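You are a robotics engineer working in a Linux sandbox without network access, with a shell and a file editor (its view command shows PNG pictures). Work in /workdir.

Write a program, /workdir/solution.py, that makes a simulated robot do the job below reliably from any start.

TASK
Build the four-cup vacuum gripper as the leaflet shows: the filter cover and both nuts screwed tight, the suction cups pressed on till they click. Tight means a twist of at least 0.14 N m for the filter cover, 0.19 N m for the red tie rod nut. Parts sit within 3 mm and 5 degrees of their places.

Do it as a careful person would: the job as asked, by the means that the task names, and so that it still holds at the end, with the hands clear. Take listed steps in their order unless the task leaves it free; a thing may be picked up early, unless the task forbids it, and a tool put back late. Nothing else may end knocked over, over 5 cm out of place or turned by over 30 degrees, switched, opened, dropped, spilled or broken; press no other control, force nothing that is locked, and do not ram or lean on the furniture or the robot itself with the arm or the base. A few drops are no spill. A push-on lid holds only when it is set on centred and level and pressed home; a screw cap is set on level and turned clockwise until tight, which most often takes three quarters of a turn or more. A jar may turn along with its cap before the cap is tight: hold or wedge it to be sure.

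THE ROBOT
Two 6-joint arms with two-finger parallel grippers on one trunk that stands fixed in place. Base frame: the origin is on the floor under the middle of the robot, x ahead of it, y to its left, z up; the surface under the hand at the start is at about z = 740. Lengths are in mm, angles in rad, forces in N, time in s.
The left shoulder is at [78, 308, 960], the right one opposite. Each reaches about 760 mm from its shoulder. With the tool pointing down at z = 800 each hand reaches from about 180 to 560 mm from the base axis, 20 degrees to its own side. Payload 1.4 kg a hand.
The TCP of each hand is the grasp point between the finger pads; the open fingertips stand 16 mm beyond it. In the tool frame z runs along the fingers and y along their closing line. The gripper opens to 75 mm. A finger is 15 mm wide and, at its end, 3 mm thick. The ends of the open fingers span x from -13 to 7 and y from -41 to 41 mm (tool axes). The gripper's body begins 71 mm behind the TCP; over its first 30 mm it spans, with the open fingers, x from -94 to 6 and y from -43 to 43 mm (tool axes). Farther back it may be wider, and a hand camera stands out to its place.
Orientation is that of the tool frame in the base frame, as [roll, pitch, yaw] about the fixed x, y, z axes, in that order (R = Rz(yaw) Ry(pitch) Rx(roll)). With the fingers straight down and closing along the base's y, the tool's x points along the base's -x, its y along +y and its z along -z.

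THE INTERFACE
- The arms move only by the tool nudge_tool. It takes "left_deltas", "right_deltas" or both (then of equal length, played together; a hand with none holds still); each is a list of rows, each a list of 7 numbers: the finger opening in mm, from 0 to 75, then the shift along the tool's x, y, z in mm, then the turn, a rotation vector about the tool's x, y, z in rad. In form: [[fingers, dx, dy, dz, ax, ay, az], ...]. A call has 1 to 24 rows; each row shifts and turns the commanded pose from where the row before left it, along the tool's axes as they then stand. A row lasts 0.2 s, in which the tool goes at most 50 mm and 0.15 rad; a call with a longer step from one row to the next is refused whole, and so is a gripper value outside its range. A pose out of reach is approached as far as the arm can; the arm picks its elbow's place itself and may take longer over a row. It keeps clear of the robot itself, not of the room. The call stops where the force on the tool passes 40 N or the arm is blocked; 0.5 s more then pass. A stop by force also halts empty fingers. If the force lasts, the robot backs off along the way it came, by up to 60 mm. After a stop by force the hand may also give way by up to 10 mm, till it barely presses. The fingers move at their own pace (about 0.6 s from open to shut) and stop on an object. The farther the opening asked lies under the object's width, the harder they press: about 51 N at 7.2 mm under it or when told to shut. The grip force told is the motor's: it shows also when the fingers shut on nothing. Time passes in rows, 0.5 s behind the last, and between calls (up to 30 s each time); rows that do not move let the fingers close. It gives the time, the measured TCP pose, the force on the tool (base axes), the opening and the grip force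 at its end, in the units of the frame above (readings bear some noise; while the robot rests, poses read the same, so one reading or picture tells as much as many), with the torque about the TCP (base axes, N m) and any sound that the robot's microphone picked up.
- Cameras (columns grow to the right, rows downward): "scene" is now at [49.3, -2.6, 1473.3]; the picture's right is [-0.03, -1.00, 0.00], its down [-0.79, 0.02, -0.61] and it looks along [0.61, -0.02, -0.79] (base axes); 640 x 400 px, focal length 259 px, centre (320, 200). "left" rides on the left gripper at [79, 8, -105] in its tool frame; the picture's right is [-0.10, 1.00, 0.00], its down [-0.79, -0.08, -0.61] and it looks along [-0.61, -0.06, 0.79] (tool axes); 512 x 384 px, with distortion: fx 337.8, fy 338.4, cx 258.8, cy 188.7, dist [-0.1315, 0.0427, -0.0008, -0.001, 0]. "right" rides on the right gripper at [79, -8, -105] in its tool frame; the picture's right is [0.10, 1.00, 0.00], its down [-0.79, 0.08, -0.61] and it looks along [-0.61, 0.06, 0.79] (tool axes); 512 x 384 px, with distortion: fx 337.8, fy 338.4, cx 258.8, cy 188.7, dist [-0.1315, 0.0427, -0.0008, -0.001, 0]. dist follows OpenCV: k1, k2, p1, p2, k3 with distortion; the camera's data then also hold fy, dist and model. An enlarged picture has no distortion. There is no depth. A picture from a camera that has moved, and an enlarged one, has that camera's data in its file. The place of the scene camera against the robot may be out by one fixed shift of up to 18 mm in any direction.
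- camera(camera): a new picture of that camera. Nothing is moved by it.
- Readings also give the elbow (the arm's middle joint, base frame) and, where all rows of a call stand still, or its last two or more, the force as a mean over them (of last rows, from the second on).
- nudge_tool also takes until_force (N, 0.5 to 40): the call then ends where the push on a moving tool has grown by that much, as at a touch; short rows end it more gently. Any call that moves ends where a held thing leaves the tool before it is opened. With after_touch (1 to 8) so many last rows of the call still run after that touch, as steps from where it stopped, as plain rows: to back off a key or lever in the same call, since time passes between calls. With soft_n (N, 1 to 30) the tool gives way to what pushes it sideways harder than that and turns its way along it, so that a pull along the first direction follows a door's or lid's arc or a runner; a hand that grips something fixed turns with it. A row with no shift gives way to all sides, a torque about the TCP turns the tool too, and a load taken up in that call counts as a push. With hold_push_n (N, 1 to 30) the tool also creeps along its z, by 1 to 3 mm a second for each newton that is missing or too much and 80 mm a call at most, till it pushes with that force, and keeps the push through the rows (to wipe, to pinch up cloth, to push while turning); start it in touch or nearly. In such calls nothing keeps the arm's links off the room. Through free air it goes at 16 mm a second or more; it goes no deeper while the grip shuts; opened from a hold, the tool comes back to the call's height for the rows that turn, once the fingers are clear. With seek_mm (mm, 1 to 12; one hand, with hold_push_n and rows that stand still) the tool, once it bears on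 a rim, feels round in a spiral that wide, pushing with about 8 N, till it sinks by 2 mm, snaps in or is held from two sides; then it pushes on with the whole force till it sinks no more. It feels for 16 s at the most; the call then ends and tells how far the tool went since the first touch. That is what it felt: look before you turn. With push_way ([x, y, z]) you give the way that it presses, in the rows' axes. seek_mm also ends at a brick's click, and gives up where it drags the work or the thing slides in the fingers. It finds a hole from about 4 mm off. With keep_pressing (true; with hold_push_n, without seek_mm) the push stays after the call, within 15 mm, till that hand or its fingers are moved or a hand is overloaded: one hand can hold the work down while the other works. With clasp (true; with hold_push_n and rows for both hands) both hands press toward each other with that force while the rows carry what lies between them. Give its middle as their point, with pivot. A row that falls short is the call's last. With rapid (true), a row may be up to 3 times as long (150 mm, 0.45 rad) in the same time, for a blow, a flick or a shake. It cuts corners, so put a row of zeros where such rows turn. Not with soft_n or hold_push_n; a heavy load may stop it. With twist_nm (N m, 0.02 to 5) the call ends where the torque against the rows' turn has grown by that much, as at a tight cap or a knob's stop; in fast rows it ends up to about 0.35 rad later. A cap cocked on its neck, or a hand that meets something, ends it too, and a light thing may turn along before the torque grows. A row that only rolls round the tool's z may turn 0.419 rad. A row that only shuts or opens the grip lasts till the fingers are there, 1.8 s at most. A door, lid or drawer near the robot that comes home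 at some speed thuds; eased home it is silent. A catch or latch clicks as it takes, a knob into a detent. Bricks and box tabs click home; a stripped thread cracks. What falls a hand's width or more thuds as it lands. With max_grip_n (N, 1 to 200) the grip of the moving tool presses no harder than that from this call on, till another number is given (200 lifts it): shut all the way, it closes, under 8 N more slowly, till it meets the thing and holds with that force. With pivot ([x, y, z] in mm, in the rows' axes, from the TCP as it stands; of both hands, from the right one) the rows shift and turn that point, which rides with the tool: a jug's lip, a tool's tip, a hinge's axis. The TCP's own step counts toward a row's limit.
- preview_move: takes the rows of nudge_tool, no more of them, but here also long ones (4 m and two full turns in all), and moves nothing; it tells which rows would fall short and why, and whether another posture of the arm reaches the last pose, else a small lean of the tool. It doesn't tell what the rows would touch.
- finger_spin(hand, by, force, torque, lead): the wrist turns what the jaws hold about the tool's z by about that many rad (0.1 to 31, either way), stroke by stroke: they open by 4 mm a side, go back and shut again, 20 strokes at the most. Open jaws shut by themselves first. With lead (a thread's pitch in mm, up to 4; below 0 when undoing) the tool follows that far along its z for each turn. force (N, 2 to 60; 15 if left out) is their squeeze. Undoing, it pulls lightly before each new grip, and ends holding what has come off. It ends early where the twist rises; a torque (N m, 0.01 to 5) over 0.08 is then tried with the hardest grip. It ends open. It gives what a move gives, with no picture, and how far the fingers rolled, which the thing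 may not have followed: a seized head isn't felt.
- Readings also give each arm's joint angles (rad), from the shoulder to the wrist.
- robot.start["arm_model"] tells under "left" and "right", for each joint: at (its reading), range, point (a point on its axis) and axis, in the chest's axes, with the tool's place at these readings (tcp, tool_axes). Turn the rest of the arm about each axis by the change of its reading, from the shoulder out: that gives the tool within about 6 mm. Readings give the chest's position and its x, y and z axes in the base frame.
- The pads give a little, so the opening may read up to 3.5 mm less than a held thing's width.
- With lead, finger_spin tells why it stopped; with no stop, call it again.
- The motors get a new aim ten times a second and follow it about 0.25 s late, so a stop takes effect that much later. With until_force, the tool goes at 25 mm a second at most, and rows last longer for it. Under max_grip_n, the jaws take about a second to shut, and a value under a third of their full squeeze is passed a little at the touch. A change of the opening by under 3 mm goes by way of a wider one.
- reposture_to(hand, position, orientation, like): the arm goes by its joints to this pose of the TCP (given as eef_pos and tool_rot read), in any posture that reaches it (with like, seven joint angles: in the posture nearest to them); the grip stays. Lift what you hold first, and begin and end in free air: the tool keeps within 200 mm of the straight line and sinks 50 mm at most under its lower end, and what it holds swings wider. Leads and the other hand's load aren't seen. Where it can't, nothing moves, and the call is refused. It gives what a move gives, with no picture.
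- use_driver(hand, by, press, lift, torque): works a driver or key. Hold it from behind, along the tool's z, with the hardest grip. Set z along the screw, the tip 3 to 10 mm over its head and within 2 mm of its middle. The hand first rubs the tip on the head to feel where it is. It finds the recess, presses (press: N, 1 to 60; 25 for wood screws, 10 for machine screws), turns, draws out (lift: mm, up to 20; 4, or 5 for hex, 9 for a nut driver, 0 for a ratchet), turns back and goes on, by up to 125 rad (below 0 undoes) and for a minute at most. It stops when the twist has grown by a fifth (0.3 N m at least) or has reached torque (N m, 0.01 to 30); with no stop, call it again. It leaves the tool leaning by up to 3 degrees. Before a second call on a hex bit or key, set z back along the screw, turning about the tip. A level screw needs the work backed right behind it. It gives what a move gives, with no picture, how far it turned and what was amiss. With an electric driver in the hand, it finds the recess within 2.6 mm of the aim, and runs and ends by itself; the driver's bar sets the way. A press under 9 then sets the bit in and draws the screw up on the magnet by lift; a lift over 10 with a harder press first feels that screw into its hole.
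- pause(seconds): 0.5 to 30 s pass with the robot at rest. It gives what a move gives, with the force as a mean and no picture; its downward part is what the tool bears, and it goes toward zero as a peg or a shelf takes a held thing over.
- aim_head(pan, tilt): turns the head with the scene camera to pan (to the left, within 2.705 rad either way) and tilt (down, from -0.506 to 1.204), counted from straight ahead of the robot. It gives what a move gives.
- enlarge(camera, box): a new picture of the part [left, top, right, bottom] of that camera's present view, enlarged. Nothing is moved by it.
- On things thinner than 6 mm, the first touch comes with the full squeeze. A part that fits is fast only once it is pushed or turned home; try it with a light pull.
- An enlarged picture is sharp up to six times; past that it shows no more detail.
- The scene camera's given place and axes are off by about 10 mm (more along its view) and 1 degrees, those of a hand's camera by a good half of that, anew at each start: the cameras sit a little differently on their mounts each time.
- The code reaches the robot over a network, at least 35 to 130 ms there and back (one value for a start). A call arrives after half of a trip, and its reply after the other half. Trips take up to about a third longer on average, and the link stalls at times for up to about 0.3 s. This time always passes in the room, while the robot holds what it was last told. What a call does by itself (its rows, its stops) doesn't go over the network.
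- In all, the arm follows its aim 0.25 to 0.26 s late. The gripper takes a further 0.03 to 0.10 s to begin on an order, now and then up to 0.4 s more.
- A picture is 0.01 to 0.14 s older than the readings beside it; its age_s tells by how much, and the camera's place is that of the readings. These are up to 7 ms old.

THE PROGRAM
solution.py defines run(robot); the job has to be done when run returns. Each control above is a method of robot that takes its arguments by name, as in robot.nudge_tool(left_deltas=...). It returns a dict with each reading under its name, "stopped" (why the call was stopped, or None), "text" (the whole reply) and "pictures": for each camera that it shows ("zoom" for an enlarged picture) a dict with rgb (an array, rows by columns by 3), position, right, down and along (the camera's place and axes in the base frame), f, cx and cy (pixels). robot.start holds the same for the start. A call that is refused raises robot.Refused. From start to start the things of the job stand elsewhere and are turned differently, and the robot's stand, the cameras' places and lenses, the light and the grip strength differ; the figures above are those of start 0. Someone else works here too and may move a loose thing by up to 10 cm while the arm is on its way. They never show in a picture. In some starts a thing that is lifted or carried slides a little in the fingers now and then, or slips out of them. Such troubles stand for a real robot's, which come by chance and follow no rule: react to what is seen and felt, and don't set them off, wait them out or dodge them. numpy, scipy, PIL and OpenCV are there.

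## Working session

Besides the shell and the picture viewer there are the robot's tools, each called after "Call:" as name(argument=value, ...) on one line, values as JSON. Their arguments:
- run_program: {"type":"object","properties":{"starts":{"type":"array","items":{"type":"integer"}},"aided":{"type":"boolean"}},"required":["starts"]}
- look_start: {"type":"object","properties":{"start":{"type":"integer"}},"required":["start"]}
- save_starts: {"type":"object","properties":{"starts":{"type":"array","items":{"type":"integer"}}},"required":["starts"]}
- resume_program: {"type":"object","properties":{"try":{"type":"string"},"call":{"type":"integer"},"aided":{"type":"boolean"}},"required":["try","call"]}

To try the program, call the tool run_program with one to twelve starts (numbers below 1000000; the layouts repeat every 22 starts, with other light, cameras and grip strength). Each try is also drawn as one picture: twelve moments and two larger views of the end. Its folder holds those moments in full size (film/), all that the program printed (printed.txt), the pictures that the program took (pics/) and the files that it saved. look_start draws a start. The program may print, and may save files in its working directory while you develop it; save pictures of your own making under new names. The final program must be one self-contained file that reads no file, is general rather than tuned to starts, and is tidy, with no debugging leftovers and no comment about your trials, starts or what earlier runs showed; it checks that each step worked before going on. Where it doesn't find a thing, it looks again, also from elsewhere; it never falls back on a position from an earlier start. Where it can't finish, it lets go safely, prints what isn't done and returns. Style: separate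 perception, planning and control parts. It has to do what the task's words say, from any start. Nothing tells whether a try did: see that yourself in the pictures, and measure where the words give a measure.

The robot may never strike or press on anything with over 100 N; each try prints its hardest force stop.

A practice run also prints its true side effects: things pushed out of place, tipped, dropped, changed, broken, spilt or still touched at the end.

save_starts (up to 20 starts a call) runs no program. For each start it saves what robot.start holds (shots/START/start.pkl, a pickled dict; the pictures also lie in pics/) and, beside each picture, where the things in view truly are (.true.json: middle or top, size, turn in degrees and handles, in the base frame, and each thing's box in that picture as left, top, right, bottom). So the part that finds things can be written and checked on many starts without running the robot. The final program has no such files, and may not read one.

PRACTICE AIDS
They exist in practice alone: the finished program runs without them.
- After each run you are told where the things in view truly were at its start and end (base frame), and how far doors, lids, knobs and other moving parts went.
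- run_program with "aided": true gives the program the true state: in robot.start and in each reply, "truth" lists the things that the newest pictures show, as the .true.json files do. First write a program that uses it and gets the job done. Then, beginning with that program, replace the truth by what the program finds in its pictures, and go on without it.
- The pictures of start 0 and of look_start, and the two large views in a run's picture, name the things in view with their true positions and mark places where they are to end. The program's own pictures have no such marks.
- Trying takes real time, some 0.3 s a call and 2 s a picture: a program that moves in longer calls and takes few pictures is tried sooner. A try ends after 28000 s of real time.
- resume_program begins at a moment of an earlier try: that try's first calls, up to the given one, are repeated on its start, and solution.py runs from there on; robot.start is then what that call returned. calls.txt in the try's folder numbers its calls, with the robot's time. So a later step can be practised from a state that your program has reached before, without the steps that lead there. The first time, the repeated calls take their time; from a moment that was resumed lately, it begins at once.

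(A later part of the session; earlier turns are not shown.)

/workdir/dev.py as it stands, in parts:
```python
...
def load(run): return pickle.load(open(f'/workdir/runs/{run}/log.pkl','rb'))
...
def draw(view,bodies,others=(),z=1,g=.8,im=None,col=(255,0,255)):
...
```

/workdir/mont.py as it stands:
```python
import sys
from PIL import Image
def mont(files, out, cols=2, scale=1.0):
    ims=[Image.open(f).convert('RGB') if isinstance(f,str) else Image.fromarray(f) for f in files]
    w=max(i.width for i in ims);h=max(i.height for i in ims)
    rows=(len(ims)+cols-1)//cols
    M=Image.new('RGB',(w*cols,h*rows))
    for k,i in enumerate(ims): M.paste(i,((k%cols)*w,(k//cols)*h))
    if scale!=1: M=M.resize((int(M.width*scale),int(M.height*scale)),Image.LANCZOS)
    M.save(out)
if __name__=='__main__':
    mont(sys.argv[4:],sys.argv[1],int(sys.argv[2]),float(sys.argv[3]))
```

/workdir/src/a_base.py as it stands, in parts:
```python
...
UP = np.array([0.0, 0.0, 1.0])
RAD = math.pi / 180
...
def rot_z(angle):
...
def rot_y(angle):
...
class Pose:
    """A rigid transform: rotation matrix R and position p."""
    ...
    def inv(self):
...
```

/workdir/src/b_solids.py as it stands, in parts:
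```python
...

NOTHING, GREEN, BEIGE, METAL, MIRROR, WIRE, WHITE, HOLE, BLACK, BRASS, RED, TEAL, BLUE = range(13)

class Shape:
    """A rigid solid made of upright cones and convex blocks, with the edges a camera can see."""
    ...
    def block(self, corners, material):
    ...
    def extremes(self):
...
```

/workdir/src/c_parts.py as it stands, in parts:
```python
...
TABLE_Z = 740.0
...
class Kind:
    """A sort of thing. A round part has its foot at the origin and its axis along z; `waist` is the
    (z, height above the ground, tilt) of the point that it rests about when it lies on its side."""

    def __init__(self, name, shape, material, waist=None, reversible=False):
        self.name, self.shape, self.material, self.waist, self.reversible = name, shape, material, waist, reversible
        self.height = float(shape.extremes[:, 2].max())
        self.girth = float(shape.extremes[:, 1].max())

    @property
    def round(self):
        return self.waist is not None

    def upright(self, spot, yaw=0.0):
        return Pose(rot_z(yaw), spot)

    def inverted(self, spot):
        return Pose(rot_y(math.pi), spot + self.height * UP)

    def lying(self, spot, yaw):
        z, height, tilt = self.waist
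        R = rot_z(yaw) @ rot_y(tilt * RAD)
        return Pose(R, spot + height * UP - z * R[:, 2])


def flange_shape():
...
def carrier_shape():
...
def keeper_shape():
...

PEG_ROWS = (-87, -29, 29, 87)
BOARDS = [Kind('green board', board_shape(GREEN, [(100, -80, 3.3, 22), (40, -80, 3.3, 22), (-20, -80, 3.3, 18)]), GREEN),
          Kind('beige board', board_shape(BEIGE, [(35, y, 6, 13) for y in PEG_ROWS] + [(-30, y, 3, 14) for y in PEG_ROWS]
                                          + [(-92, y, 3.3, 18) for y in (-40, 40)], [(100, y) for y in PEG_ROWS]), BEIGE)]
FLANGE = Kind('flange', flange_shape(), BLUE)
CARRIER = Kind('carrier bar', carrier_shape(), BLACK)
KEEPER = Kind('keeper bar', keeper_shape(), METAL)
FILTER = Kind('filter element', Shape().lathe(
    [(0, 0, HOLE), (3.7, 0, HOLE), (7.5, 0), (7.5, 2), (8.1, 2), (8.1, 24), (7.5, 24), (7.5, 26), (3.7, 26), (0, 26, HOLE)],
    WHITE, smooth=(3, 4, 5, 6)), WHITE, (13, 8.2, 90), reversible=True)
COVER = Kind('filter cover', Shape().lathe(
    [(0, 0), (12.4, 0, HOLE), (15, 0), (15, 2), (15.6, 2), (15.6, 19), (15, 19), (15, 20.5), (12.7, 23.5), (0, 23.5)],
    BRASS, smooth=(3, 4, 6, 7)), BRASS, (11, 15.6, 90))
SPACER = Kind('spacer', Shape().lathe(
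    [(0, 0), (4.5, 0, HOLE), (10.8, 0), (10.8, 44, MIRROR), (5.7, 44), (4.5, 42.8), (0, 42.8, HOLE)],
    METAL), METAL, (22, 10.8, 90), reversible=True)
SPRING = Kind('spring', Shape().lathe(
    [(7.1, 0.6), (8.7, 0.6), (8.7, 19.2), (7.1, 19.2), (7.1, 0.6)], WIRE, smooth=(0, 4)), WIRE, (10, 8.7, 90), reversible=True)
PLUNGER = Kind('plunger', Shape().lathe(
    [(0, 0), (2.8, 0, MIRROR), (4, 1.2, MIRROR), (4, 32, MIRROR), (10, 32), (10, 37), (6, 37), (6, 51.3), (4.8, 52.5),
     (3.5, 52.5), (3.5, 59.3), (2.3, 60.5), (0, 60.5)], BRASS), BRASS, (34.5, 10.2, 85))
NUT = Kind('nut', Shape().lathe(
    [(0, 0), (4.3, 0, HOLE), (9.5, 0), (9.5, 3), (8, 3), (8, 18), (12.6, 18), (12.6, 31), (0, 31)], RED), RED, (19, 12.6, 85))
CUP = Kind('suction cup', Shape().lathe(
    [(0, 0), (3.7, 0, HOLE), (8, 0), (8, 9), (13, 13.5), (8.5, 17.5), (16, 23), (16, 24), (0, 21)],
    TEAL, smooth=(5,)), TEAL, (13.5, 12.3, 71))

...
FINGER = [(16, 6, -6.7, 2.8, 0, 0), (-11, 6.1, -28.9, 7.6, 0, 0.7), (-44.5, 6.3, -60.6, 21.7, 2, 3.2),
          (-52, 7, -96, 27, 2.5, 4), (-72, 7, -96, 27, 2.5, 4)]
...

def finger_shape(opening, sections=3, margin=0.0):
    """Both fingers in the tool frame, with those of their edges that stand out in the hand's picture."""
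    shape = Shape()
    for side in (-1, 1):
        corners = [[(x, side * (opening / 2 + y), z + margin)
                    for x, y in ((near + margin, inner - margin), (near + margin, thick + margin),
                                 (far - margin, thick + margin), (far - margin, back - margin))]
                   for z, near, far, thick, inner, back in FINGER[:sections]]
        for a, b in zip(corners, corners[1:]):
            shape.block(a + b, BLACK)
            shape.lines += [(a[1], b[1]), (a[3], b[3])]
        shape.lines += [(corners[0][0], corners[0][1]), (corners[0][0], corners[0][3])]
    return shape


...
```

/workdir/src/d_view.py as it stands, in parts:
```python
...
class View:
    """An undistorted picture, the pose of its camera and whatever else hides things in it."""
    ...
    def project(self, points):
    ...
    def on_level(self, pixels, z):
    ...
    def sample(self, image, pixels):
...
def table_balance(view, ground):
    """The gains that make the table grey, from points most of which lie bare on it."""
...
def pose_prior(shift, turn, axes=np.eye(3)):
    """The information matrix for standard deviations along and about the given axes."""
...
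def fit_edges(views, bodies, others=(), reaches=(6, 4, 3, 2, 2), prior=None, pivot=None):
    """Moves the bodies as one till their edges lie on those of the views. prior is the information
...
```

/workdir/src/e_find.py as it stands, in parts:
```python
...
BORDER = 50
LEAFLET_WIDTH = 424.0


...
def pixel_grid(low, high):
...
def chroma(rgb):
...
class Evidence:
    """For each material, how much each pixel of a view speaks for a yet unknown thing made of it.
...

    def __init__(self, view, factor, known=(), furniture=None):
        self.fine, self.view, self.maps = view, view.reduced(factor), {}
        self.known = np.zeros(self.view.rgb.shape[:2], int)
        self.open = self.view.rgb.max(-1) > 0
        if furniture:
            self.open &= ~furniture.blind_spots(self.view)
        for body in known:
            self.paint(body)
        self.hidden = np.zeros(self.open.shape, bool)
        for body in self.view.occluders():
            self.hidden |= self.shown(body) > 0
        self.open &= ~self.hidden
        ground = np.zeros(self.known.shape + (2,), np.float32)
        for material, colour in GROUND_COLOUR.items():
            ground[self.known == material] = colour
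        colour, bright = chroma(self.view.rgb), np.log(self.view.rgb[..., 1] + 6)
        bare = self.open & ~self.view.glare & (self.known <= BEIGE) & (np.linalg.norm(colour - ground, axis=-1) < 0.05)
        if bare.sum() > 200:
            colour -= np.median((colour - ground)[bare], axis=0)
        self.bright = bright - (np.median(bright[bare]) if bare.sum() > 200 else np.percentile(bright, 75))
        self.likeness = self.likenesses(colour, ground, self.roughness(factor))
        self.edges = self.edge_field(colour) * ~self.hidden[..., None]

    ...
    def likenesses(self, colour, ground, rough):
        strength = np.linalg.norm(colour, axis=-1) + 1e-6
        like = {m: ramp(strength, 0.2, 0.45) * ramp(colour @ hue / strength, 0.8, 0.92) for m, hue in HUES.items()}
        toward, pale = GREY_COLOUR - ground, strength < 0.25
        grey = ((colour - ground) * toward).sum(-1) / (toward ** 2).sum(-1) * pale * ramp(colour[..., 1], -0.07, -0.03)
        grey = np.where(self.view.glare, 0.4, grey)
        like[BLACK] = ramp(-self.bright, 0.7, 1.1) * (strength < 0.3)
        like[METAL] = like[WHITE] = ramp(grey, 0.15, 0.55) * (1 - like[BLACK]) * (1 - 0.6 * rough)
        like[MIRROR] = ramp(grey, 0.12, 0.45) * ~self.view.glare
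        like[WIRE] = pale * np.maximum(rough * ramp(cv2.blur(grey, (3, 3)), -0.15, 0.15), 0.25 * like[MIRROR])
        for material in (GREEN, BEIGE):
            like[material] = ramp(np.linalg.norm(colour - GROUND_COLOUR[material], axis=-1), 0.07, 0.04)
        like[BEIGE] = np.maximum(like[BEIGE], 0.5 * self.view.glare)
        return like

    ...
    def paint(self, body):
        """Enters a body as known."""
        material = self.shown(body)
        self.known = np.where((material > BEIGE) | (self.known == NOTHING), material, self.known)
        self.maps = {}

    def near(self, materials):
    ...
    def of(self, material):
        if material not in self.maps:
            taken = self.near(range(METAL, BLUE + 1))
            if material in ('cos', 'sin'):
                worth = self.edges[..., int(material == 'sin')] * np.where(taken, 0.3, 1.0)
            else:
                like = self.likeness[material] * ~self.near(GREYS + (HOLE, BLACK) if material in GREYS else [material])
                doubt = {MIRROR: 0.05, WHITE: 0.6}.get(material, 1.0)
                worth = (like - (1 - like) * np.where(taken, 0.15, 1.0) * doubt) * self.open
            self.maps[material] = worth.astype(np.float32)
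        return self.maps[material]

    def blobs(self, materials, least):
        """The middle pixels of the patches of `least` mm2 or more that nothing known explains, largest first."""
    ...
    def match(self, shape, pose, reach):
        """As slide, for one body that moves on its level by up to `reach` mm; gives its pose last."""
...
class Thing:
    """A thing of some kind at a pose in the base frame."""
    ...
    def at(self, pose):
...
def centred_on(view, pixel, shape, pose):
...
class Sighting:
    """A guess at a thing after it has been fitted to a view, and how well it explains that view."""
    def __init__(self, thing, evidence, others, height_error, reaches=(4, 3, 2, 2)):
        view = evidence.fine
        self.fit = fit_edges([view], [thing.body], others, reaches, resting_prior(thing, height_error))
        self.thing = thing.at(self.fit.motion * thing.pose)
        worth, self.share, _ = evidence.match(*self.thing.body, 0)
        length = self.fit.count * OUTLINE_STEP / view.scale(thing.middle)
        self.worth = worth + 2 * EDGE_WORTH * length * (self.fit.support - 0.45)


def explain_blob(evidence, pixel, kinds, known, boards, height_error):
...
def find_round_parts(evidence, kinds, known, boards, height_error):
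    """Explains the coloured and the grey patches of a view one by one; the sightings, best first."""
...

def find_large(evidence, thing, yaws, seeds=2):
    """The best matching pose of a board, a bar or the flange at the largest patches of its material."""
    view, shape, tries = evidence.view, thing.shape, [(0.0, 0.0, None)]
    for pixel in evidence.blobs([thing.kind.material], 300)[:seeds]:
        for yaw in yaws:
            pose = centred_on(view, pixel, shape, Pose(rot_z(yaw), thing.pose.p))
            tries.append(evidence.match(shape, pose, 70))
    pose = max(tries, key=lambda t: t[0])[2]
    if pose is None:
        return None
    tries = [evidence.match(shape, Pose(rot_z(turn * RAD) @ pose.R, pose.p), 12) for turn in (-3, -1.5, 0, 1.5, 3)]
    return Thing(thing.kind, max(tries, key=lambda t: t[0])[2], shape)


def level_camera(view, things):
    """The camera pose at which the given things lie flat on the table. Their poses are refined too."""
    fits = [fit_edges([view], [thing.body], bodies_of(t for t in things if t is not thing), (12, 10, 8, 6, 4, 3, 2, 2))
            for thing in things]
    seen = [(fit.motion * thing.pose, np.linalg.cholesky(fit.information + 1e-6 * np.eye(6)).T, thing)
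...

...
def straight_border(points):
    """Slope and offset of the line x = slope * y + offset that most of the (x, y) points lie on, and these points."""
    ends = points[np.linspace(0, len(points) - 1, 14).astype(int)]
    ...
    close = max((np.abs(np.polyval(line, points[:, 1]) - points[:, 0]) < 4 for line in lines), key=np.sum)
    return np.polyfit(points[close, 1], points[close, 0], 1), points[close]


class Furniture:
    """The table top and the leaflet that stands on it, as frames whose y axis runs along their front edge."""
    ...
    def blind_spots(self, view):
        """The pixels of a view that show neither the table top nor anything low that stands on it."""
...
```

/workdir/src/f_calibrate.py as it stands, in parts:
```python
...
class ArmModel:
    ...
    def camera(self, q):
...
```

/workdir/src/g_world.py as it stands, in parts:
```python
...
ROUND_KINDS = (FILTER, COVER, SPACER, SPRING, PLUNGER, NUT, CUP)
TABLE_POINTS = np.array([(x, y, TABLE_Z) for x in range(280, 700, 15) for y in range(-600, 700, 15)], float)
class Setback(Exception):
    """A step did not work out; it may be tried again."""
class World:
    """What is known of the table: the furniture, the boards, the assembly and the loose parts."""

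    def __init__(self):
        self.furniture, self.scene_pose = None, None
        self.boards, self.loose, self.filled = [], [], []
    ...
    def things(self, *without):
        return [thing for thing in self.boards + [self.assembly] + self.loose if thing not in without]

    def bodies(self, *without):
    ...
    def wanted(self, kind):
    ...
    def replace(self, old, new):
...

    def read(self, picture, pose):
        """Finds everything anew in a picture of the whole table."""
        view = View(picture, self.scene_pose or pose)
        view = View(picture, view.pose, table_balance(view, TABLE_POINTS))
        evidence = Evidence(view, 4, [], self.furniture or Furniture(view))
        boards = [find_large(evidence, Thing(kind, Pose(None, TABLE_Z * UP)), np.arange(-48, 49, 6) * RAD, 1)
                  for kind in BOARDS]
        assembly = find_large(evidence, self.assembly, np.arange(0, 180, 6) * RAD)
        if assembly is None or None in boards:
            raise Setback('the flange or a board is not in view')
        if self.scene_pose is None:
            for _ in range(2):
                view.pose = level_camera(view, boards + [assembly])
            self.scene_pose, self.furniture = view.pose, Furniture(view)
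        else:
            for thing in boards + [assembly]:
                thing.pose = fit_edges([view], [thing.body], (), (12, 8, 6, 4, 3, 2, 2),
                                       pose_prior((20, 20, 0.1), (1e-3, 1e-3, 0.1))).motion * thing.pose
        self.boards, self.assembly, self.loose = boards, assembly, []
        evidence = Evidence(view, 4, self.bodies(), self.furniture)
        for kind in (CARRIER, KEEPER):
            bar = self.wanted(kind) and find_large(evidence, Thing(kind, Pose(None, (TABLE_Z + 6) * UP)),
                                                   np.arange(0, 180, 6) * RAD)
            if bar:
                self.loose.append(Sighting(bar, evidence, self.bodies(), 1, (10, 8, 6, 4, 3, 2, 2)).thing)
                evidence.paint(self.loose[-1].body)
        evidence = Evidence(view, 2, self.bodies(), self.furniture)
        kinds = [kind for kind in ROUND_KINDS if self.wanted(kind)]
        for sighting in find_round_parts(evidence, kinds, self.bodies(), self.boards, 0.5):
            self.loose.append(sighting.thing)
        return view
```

```bash
cd /workdir && python3 - <<'E'
s=open('/workdir/src/b_solids.py').read()
s=s.replace("RED, TEAL, BLUE = range(13)","RED, TEAL, BLUE, PAPER = range(14)")
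open('/workdir/src/b_solids.py','w').write(s)

s=open('/workdir/src/c_parts.py').read()
s=s.replace('''    """A sort of thing. A round part has its foot at the origin and its axis along z; `waist` is the
    (z, height above the ground, tilt) of the point that it rests about when it lies on its side."""

    def __init__(self, name, shape, material, waist=None, reversible=False):
        self.name, self.shape, self.material, self.waist, self.reversible = name, shape, material, waist, reversible
        self.height = float(shape.extremes[:, 2].max())
        self.girth = float(shape.extremes[:, 1].max())
''','''    """A sort of thing. `grip` is the (z, width) of the place where it is held. A round part has its foot
    at the origin and its axis along z; `waist` is the (z, height above the ground, tilt) of the point
    that it rests about when it lies on its side."""

    def __init__(self, name, shape, material, grip=None, waist=None, reversible=False):
        self.name, self.shape, self.material = name, shape, material
        self.grip, self.waist, self.reversible = grip, waist, reversible
        self.height = float(shape.extremes[:, 2].max())
''')
s=s.replace("flange_shape(), BLUE)","flange_shape(), BLUE, (35, 24))").replace("carrier_shape(), BLACK)","carrier_shape(), BLACK, (7.5, 32))").replace("keeper_shape(), METAL)","keeper_shape(), METAL, (6.5, 28))")
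s=s.replace("WHITE, (13, 8.2, 90)","WHITE, (21, 16.2), (13, 8.2, 90)").replace("BRASS, (11, 15.6, 90)","BRASS, (15, 31.2), (11, 15.6, 90)").replace("METAL, (22, 10.8, 90)","METAL, (36, 21.6), (22, 10.8, 90)")
s=s.replace("WIRE, (10, 8.7, 90)","WIRE, (13, 17.4), (10, 8.7, 90)").replace("BRASS, (34.5, 10.2, 85)","BRASS, (34.5, 20), (34.5, 10.2, 85)").replace("RED, (19, 12.6, 85)","RED, (23, 25.2), (19, 12.6, 85)").replace("TEAL, (13.5, 12.3, 71)","TEAL, (21, 32), (13.5, 12.3, 71)")
s=s.replace('''FLANGE = Kind(''','''LEAFLET = Kind('leaflet', leaflet_shape(), PAPER)
FLANGE = Kind(''')
s=s.replace('''PEG_ROWS =''','''def leaflet_shape():
    sheet = Pose(rot_y(25 * RAD))([(0, -212, 1), (0, 212, 1), (0, 212, 305), (0, -212, 305)])
    shape = Shape().block(np.r_[sheet, sheet + (3, 0, -1)], PAPER)
    shape.lines += [(sheet[k - 1], sheet[k]) for k in range(4)]
    return shape


PEG_ROWS =''')
i=s.index("def finger_shape("); 
s=s[:i]+'''def finger_sections(opening, side, margin=0.0):
    return [[(x, side * (opening / 2 + y), z + margin)
             for x, y in ((near + margin, inner - margin), (near + margin, thick + margin),
                          (far - margin, thick + margin), (far - margin, back - margin))]
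            for z, near, far, thick, inner, back in FINGER]


def finger_shape(opening, sections=3, margin=0.0):
    """Both fingers in the tool frame, with those of their edges that stand out in the hand's picture."""
    shape = Shape()
    for side in (-1, 1):
        corners = finger_sections(opening, side, margin)[:sections]
        for a, b in zip(corners, corners[1:]):
            shape.block(a + b, BLACK)
            shape.lines += [(a[1], b[1]), (a[3], b[3])]
        shape.lines += [(corners[0][0], corners[0][1]), (corners[0][0], corners[0][3])]
    return shape


def hand_shape(opening, margin):
    """All of the hand that hides things from its camera."""
    rack = list(itertools.product((-96, 7 + margin), (-70, 70), (-59 + margin, -90)))
    return finger_shape(opening, len(FINGER), margin).block(rack, BLACK)
'''
open('/workdir/src/c_parts.py','w').write(s)

s=open('/workdir/src/e_find.py').read()
s=s.replace("LEAFLET_WIDTH = 424.0\n","UPRIGHT_BONUS = 1.15\n")
s=s.replace("known=(), furniture=None)","known=(), table=None)").replace('''        if furniture:
            self.open &= ~furniture.blind_spots(self.view)''','''        if table:
            self.open &= table.holds(self.view.on_level(pixel_grid((0, 0), self.view.size.astype(int)), TABLE_Z), 1)''')
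s=s.replace("like[METAL] = like[WHITE] =","like[METAL] = like[WHITE] = like[PAPER] =").replace("{MIRROR: 0.05, WHITE: 0.6}","{MIRROR: 0.05, WHITE: 0.6, PAPER: 0.3}")
s=s.replace('''self.known == NOTHING), material, self.known)
''','''self.known == NOTHING), material, self.known)
        self.open &= material != PAPER
''').replace("range(METAL, BLUE + 1)","range(METAL, PAPER + 1)")
s=s.replace('''(self.fit.support - 0.45)
''','''(self.fit.support - 0.45)
        self.worth *= 1.0 if self.thing.lying or self.thing.inverted else UPRIGHT_BONUS
''')
i=s.index("def find_large("); j=s.index("def level_camera(")
s=s[:i]+'''def best_match(evidence, thing, guesses, reach):
    """The best matching pose of a large thing within so many mm of any of the guesses, or None."""
    pose = max([(0.0, 0.0, None)] + [evidence.match(thing.shape, guess, reach) for guess in guesses], key=lambda t: t[0])[2]
    if pose is None:
        return None
    tries = [evidence.match(thing.shape, Pose(rot_z(turn * RAD) @ pose.R, pose.p), 12) for turn in (-3, -1.5, 0, 1.5, 3)]
    return thing.at(max(tries, key=lambda t: t[0])[2])


def find_large(evidence, thing, yaws, seeds=2):
    """A board, a bar or the flange, sought at the largest patches of its material."""
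    return best_match(evidence, thing, [centred_on(evidence.view, pixel, thing.shape, Pose(rot_z(yaw), thing.pose.p))
                                        for pixel in evidence.blobs([thing.kind.material], 300)[:seeds] for yaw in yaws], 70)


def refined(view, thing, others=()):
    """A large thing that stands flat on the table, fitted to a view."""
    prior = pose_prior((20, 20, 0.1), (1e-3, 1e-3, 0.1))
    return thing.at(fit_edges([view], [thing.body], others, (12, 8, 6, 4, 3, 2, 2), prior, thing.pose.p).motion * thing.pose)


'''+s[j:]
i=s.index("class Furniture:")
s=s[:i]+'''class Table:
    """The table top: a frame in the middle of its front edge with x pointing across it, and its half length."""

    DEPTH = 560.0

    def __init__(self, view):
        x, y = np.meshgrid(np.arange(150.0, 900, 2), np.arange(-900.0, 900, 2), indexing='ij')
        ground = np.dstack([x, y, np.full(x.shape, TABLE_Z)])
        pixels = view.project(ground)
        rgb = view.sample(cv2.GaussianBlur(view.rgb, (0, 0), 1.5), pixels)
        seen = view.holds(pixels, 4) & (rgb[..., 1] > 0)
        lit = rgb[..., 1] > 0.45 * np.median(rgb[seen][:, 1])
        colour = chroma(rgb)
        top = seen & lit & ((colour.sum(-1) < 0.07) & (np.abs(colour).max(-1) < 0.16))
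        _, labels, stats, _ = cv2.connectedComponentsWithStats(
            cv2.morphologyEx(top.astype(np.uint8), cv2.MORPH_OPEN, np.ones((5, 5))))
        top = labels == 1 + stats[1:, cv2.CC_STAT_AREA].argmax()
        columns = np.flatnonzero(top.any(0) & (np.abs(y[0]) < 520))
        slope, offset = straight_border(ground[top.argmax(0)[columns], columns][:, :2])
        frame = Pose(rot_z(-math.atan(slope)), (offset, 0, TABLE_Z))
        right, left = np.percentile(frame.inv()(ground[top])[:, 1], (0.15, 99.85))
        self.frame, self.half = frame * Pose(None, (0, (left + right) / 2, 0)), (left - right) / 2

    def holds(self, points, margin=0.0):
        local = self.frame.inv()(points)
        return (local[..., 0] > margin) & (local[..., 0] < self.DEPTH) & (np.abs(local[..., 1]) < self.half - margin)
'''
s=s.replace(''' that most of the (x, y) points lie on, and these points."""''',''' that most of the (x, y) points lie on."""''').replace("points[close, 0], 1), points[close]","points[close, 0], 1)")
open('/workdir/src/e_find.py','w').write(s)

s=open('/workdir/src/g_world.py').read()
i=s.index("    def read(self")
s=s[:i]+'''    def read(self, picture, pose):
        """Finds everything anew in a picture of the whole table."""
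        view = View(picture, self.scene_pose or pose)
        view = View(picture, view.pose, table_balance(view, TABLE_POINTS))
        table = self.table or Table(view)
        evidence = Evidence(view, 4, [], table)
        leaflet = self.leaflet or best_match(evidence, Thing(LEAFLET, Pose()), [
            table.frame * Pose(rot_z(yaw * RAD), (450, 0, 0)) for yaw in range(-20, 21, 5)], 120)
        boards = [find_large(evidence, Thing(kind, Pose(None, TABLE_Z * UP)), np.arange(-48, 49, 6) * RAD, 1)
                  for kind in BOARDS]
        if leaflet:
            evidence.paint(leaflet.body)
        assembly = find_large(evidence, self.assembly, np.arange(0, 180, 6) * RAD)
        if None in boards + [assembly, leaflet]:
            raise Setback('the flange, a board or the leaflet is not in view')
        if self.scene_pose is None:
            start = view.pose
            for _ in range(2):
                view.pose = level_camera(view, boards + [assembly])
            foot = view.on_level(View(picture, start).project(leaflet.pose.p), TABLE_Z)
            self.leaflet = refined(view, leaflet.at(Pose(leaflet.pose.R, foot)))
            self.scene_pose, self.table, self.boards, self.assembly = view.pose, Table(view), boards, assembly
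        else:
            self.boards, self.assembly = [refined(view, board) for board in boards], refined(view, assembly)
        self.loose = []
        evidence = Evidence(view, 4, self.bodies(), self.table)
        for kind in (CARRIER, KEEPER):
            bar = self.wanted(kind) and find_large(evidence, Thing(kind, Pose(None, (TABLE_Z + 6) * UP)),
                                                   np.arange(0, 180, 6) * RAD)
            if bar:
                self.loose.append(Sighting(bar, evidence, self.bodies(), 1, (10, 8, 6, 4, 3, 2, 2)).thing)
                evidence.paint(self.loose[-1].body)
        self.add_round_parts(Evidence(view, 2, self.bodies(), self.table), 0.5)
        return view

    def missing(self, kind):
        return self.wanted(kind) - sum(thing.kind is kind for thing in self.loose)

    def add_round_parts(self, evidence, height_error):
        """Enters the likeliest of the parts in a view that are still missing."""
        kinds = [kind for kind in ROUND_KINDS if self.missing(kind)]
        for sighting in find_round_parts(evidence, kinds, self.bodies(), self.boards, height_error):
            if self.missing(sighting.thing.kind):
                self.loose.append(sighting.thing)
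'''
s=s.replace("self.furniture, self.scene_pose = None, None","self.table, self.leaflet, self.scene_pose = None, None, None").replace("self.boards + [self.assembly] + self.loose if","self.boards + [self.leaflet, self.assembly] + self.loose if").replace("the furniture, the boards","its top, the leaflet, the boards")
open('/workdir/src/g_world.py','w').write(s)
E
cat > tmp/scan.py <<'E'
from dev import *
def scan(k):
    f=glob.glob(f'/workdir/runs/01[12]_start{k}/scan.pkl')[0]; pic,R,p=pickle.load(open(f,'rb')); pic['rgb']=pic['rgb'].astype(np.float32); return pic,Pose(R,p)
KINDS={k.name:k for k in BOARDS+[LEAFLET,FLANGE,CARRIER,KEEPER]+list(ROUND_KINDS)}
def dump_world(w): return dict(table=w.table.__dict__,scene=w.scene_pose,things=[(t.kind.name,t.pose) for t in w.things()])
def load_world(k):
    d=pickle.load(open(f'/workdir/tmp/world{k}.pkl','rb')); w=World(); w.table=Table.__new__(Table); w.table.__dict__.update(d['table']); w.scene_pose=d['scene']
    T=[Thing(KINDS[n],p) for n,p in d['things']]; w.boards,w.leaflet,w.assembly,w.loose=T[:2],T[2],T[3],T[4:]; return w
if __name__=='__main__':
    for k in map(int,sys.argv[1:]):
        t0=time.time(); w=World(); v=w.read(*scan(k)); pickle.dump(dump_world(w),open(f'tmp/world{k}.pkl','wb'))
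        L=w.table.frame.inv()*w.leaflet.pose
        print(k,'%.0fs'%(time.time()-t0),'front',w.table.frame.p[:2].round(),round(w.table.half),'leaflet',L.p[:2].round(),round(L.yaw/RAD),[(kd.name,w.missing(kd)) for kd in ROUND_KINDS+(CARRIER,KEEPER) if w.missing(kd)],[(t.kind.name,'lying' if t.lying else 'inv') for t in w.loose if t.lying or t.inverted],flush=True)
        cv2.imwrite(f'tmp/scan{k}.jpg',draw(v,w.bodies())[...,::-1],[1,92])
E
(./py tmp/scan.py 0 1 2 3 4 5 6 7 8 9 > tmp/o1.txt 2>&1 & ./py tmp/scan.py 10 11 12 13 14 15 16 17 18 19 > tmp/o2.txt 2>&1; wait; cat tmp/o1.txt tmp/o2.txt)
```

```text
0 9s front [236. -53.] 700 leaflet [436. -33.] 6 [] [('suction cup', 'lying')]
1 10s front [317.  55.] 700 leaflet [457.  -4.] 0 [] []
2 8s front [253.  31.] 699 leaflet [442. 112.] -1 [] [('plunger', 'lying'), ('spring', 'lying')]
3 8s front [279.  44.] 700 leaflet [445.  31.] -1 [] []
4 9s front [316. -55.] 699 leaflet [442.  93.] -2 [] [('nut', 'inv')]
5 8s front [212. -40.] 699 leaflet [450.   8.] 3 [] []
6 8s front [248. 141.] 701 leaflet [455. -24.] 9 [] [('spring', 'lying')]
7 9s front [277.  58.] 700 leaflet [455.  14.] -6 [] []
8 10s front [250. 125.] 701 leaflet [444. -15.] -1 [] [('spring', 'lying')]
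9 8s front [289.  67.] 701 leaflet [439.   9.] -3 [('spring', 1)] [('suction cup', 'lying')]
10 9s front [205. 134.] 700 leaflet [459.  37.] -6 [] []
11 8s front [252.  44.] 700 leaflet [456.   3.] -1 [] []
12 8s front [293.  86.] 700 leaflet [460.  13.] 16 [] []
13 7s front [246.  -5.] 700 leaflet [448. -14.] 6 [] [('suction cup', 'inv')]
14 9s front [300. -11.] 700 leaflet [450. -13.] 0 [] []
15 8s front [316.  40.] 700 leaflet [443.  34.] 1 [] []
16 10s front [226.  58.] 700 leaflet [457.   2.] -9 [] [('plunger', 'lying'), ('plunger', 'lying'), ('spring', 'lying')]
17 8s front [195.  20.] 703 leaflet [418. 129.] -3 [] [('suction cup', 'lying')]
18 8s front [215.   4.] 701 leaflet [436.  30.] -1 [] [('suction cup', 'lying'), ('nut', 'lying')]
19 9s front [251. 163.] 698 leaflet [454.  48.] -6 [] [('spring', 'lying')]
```

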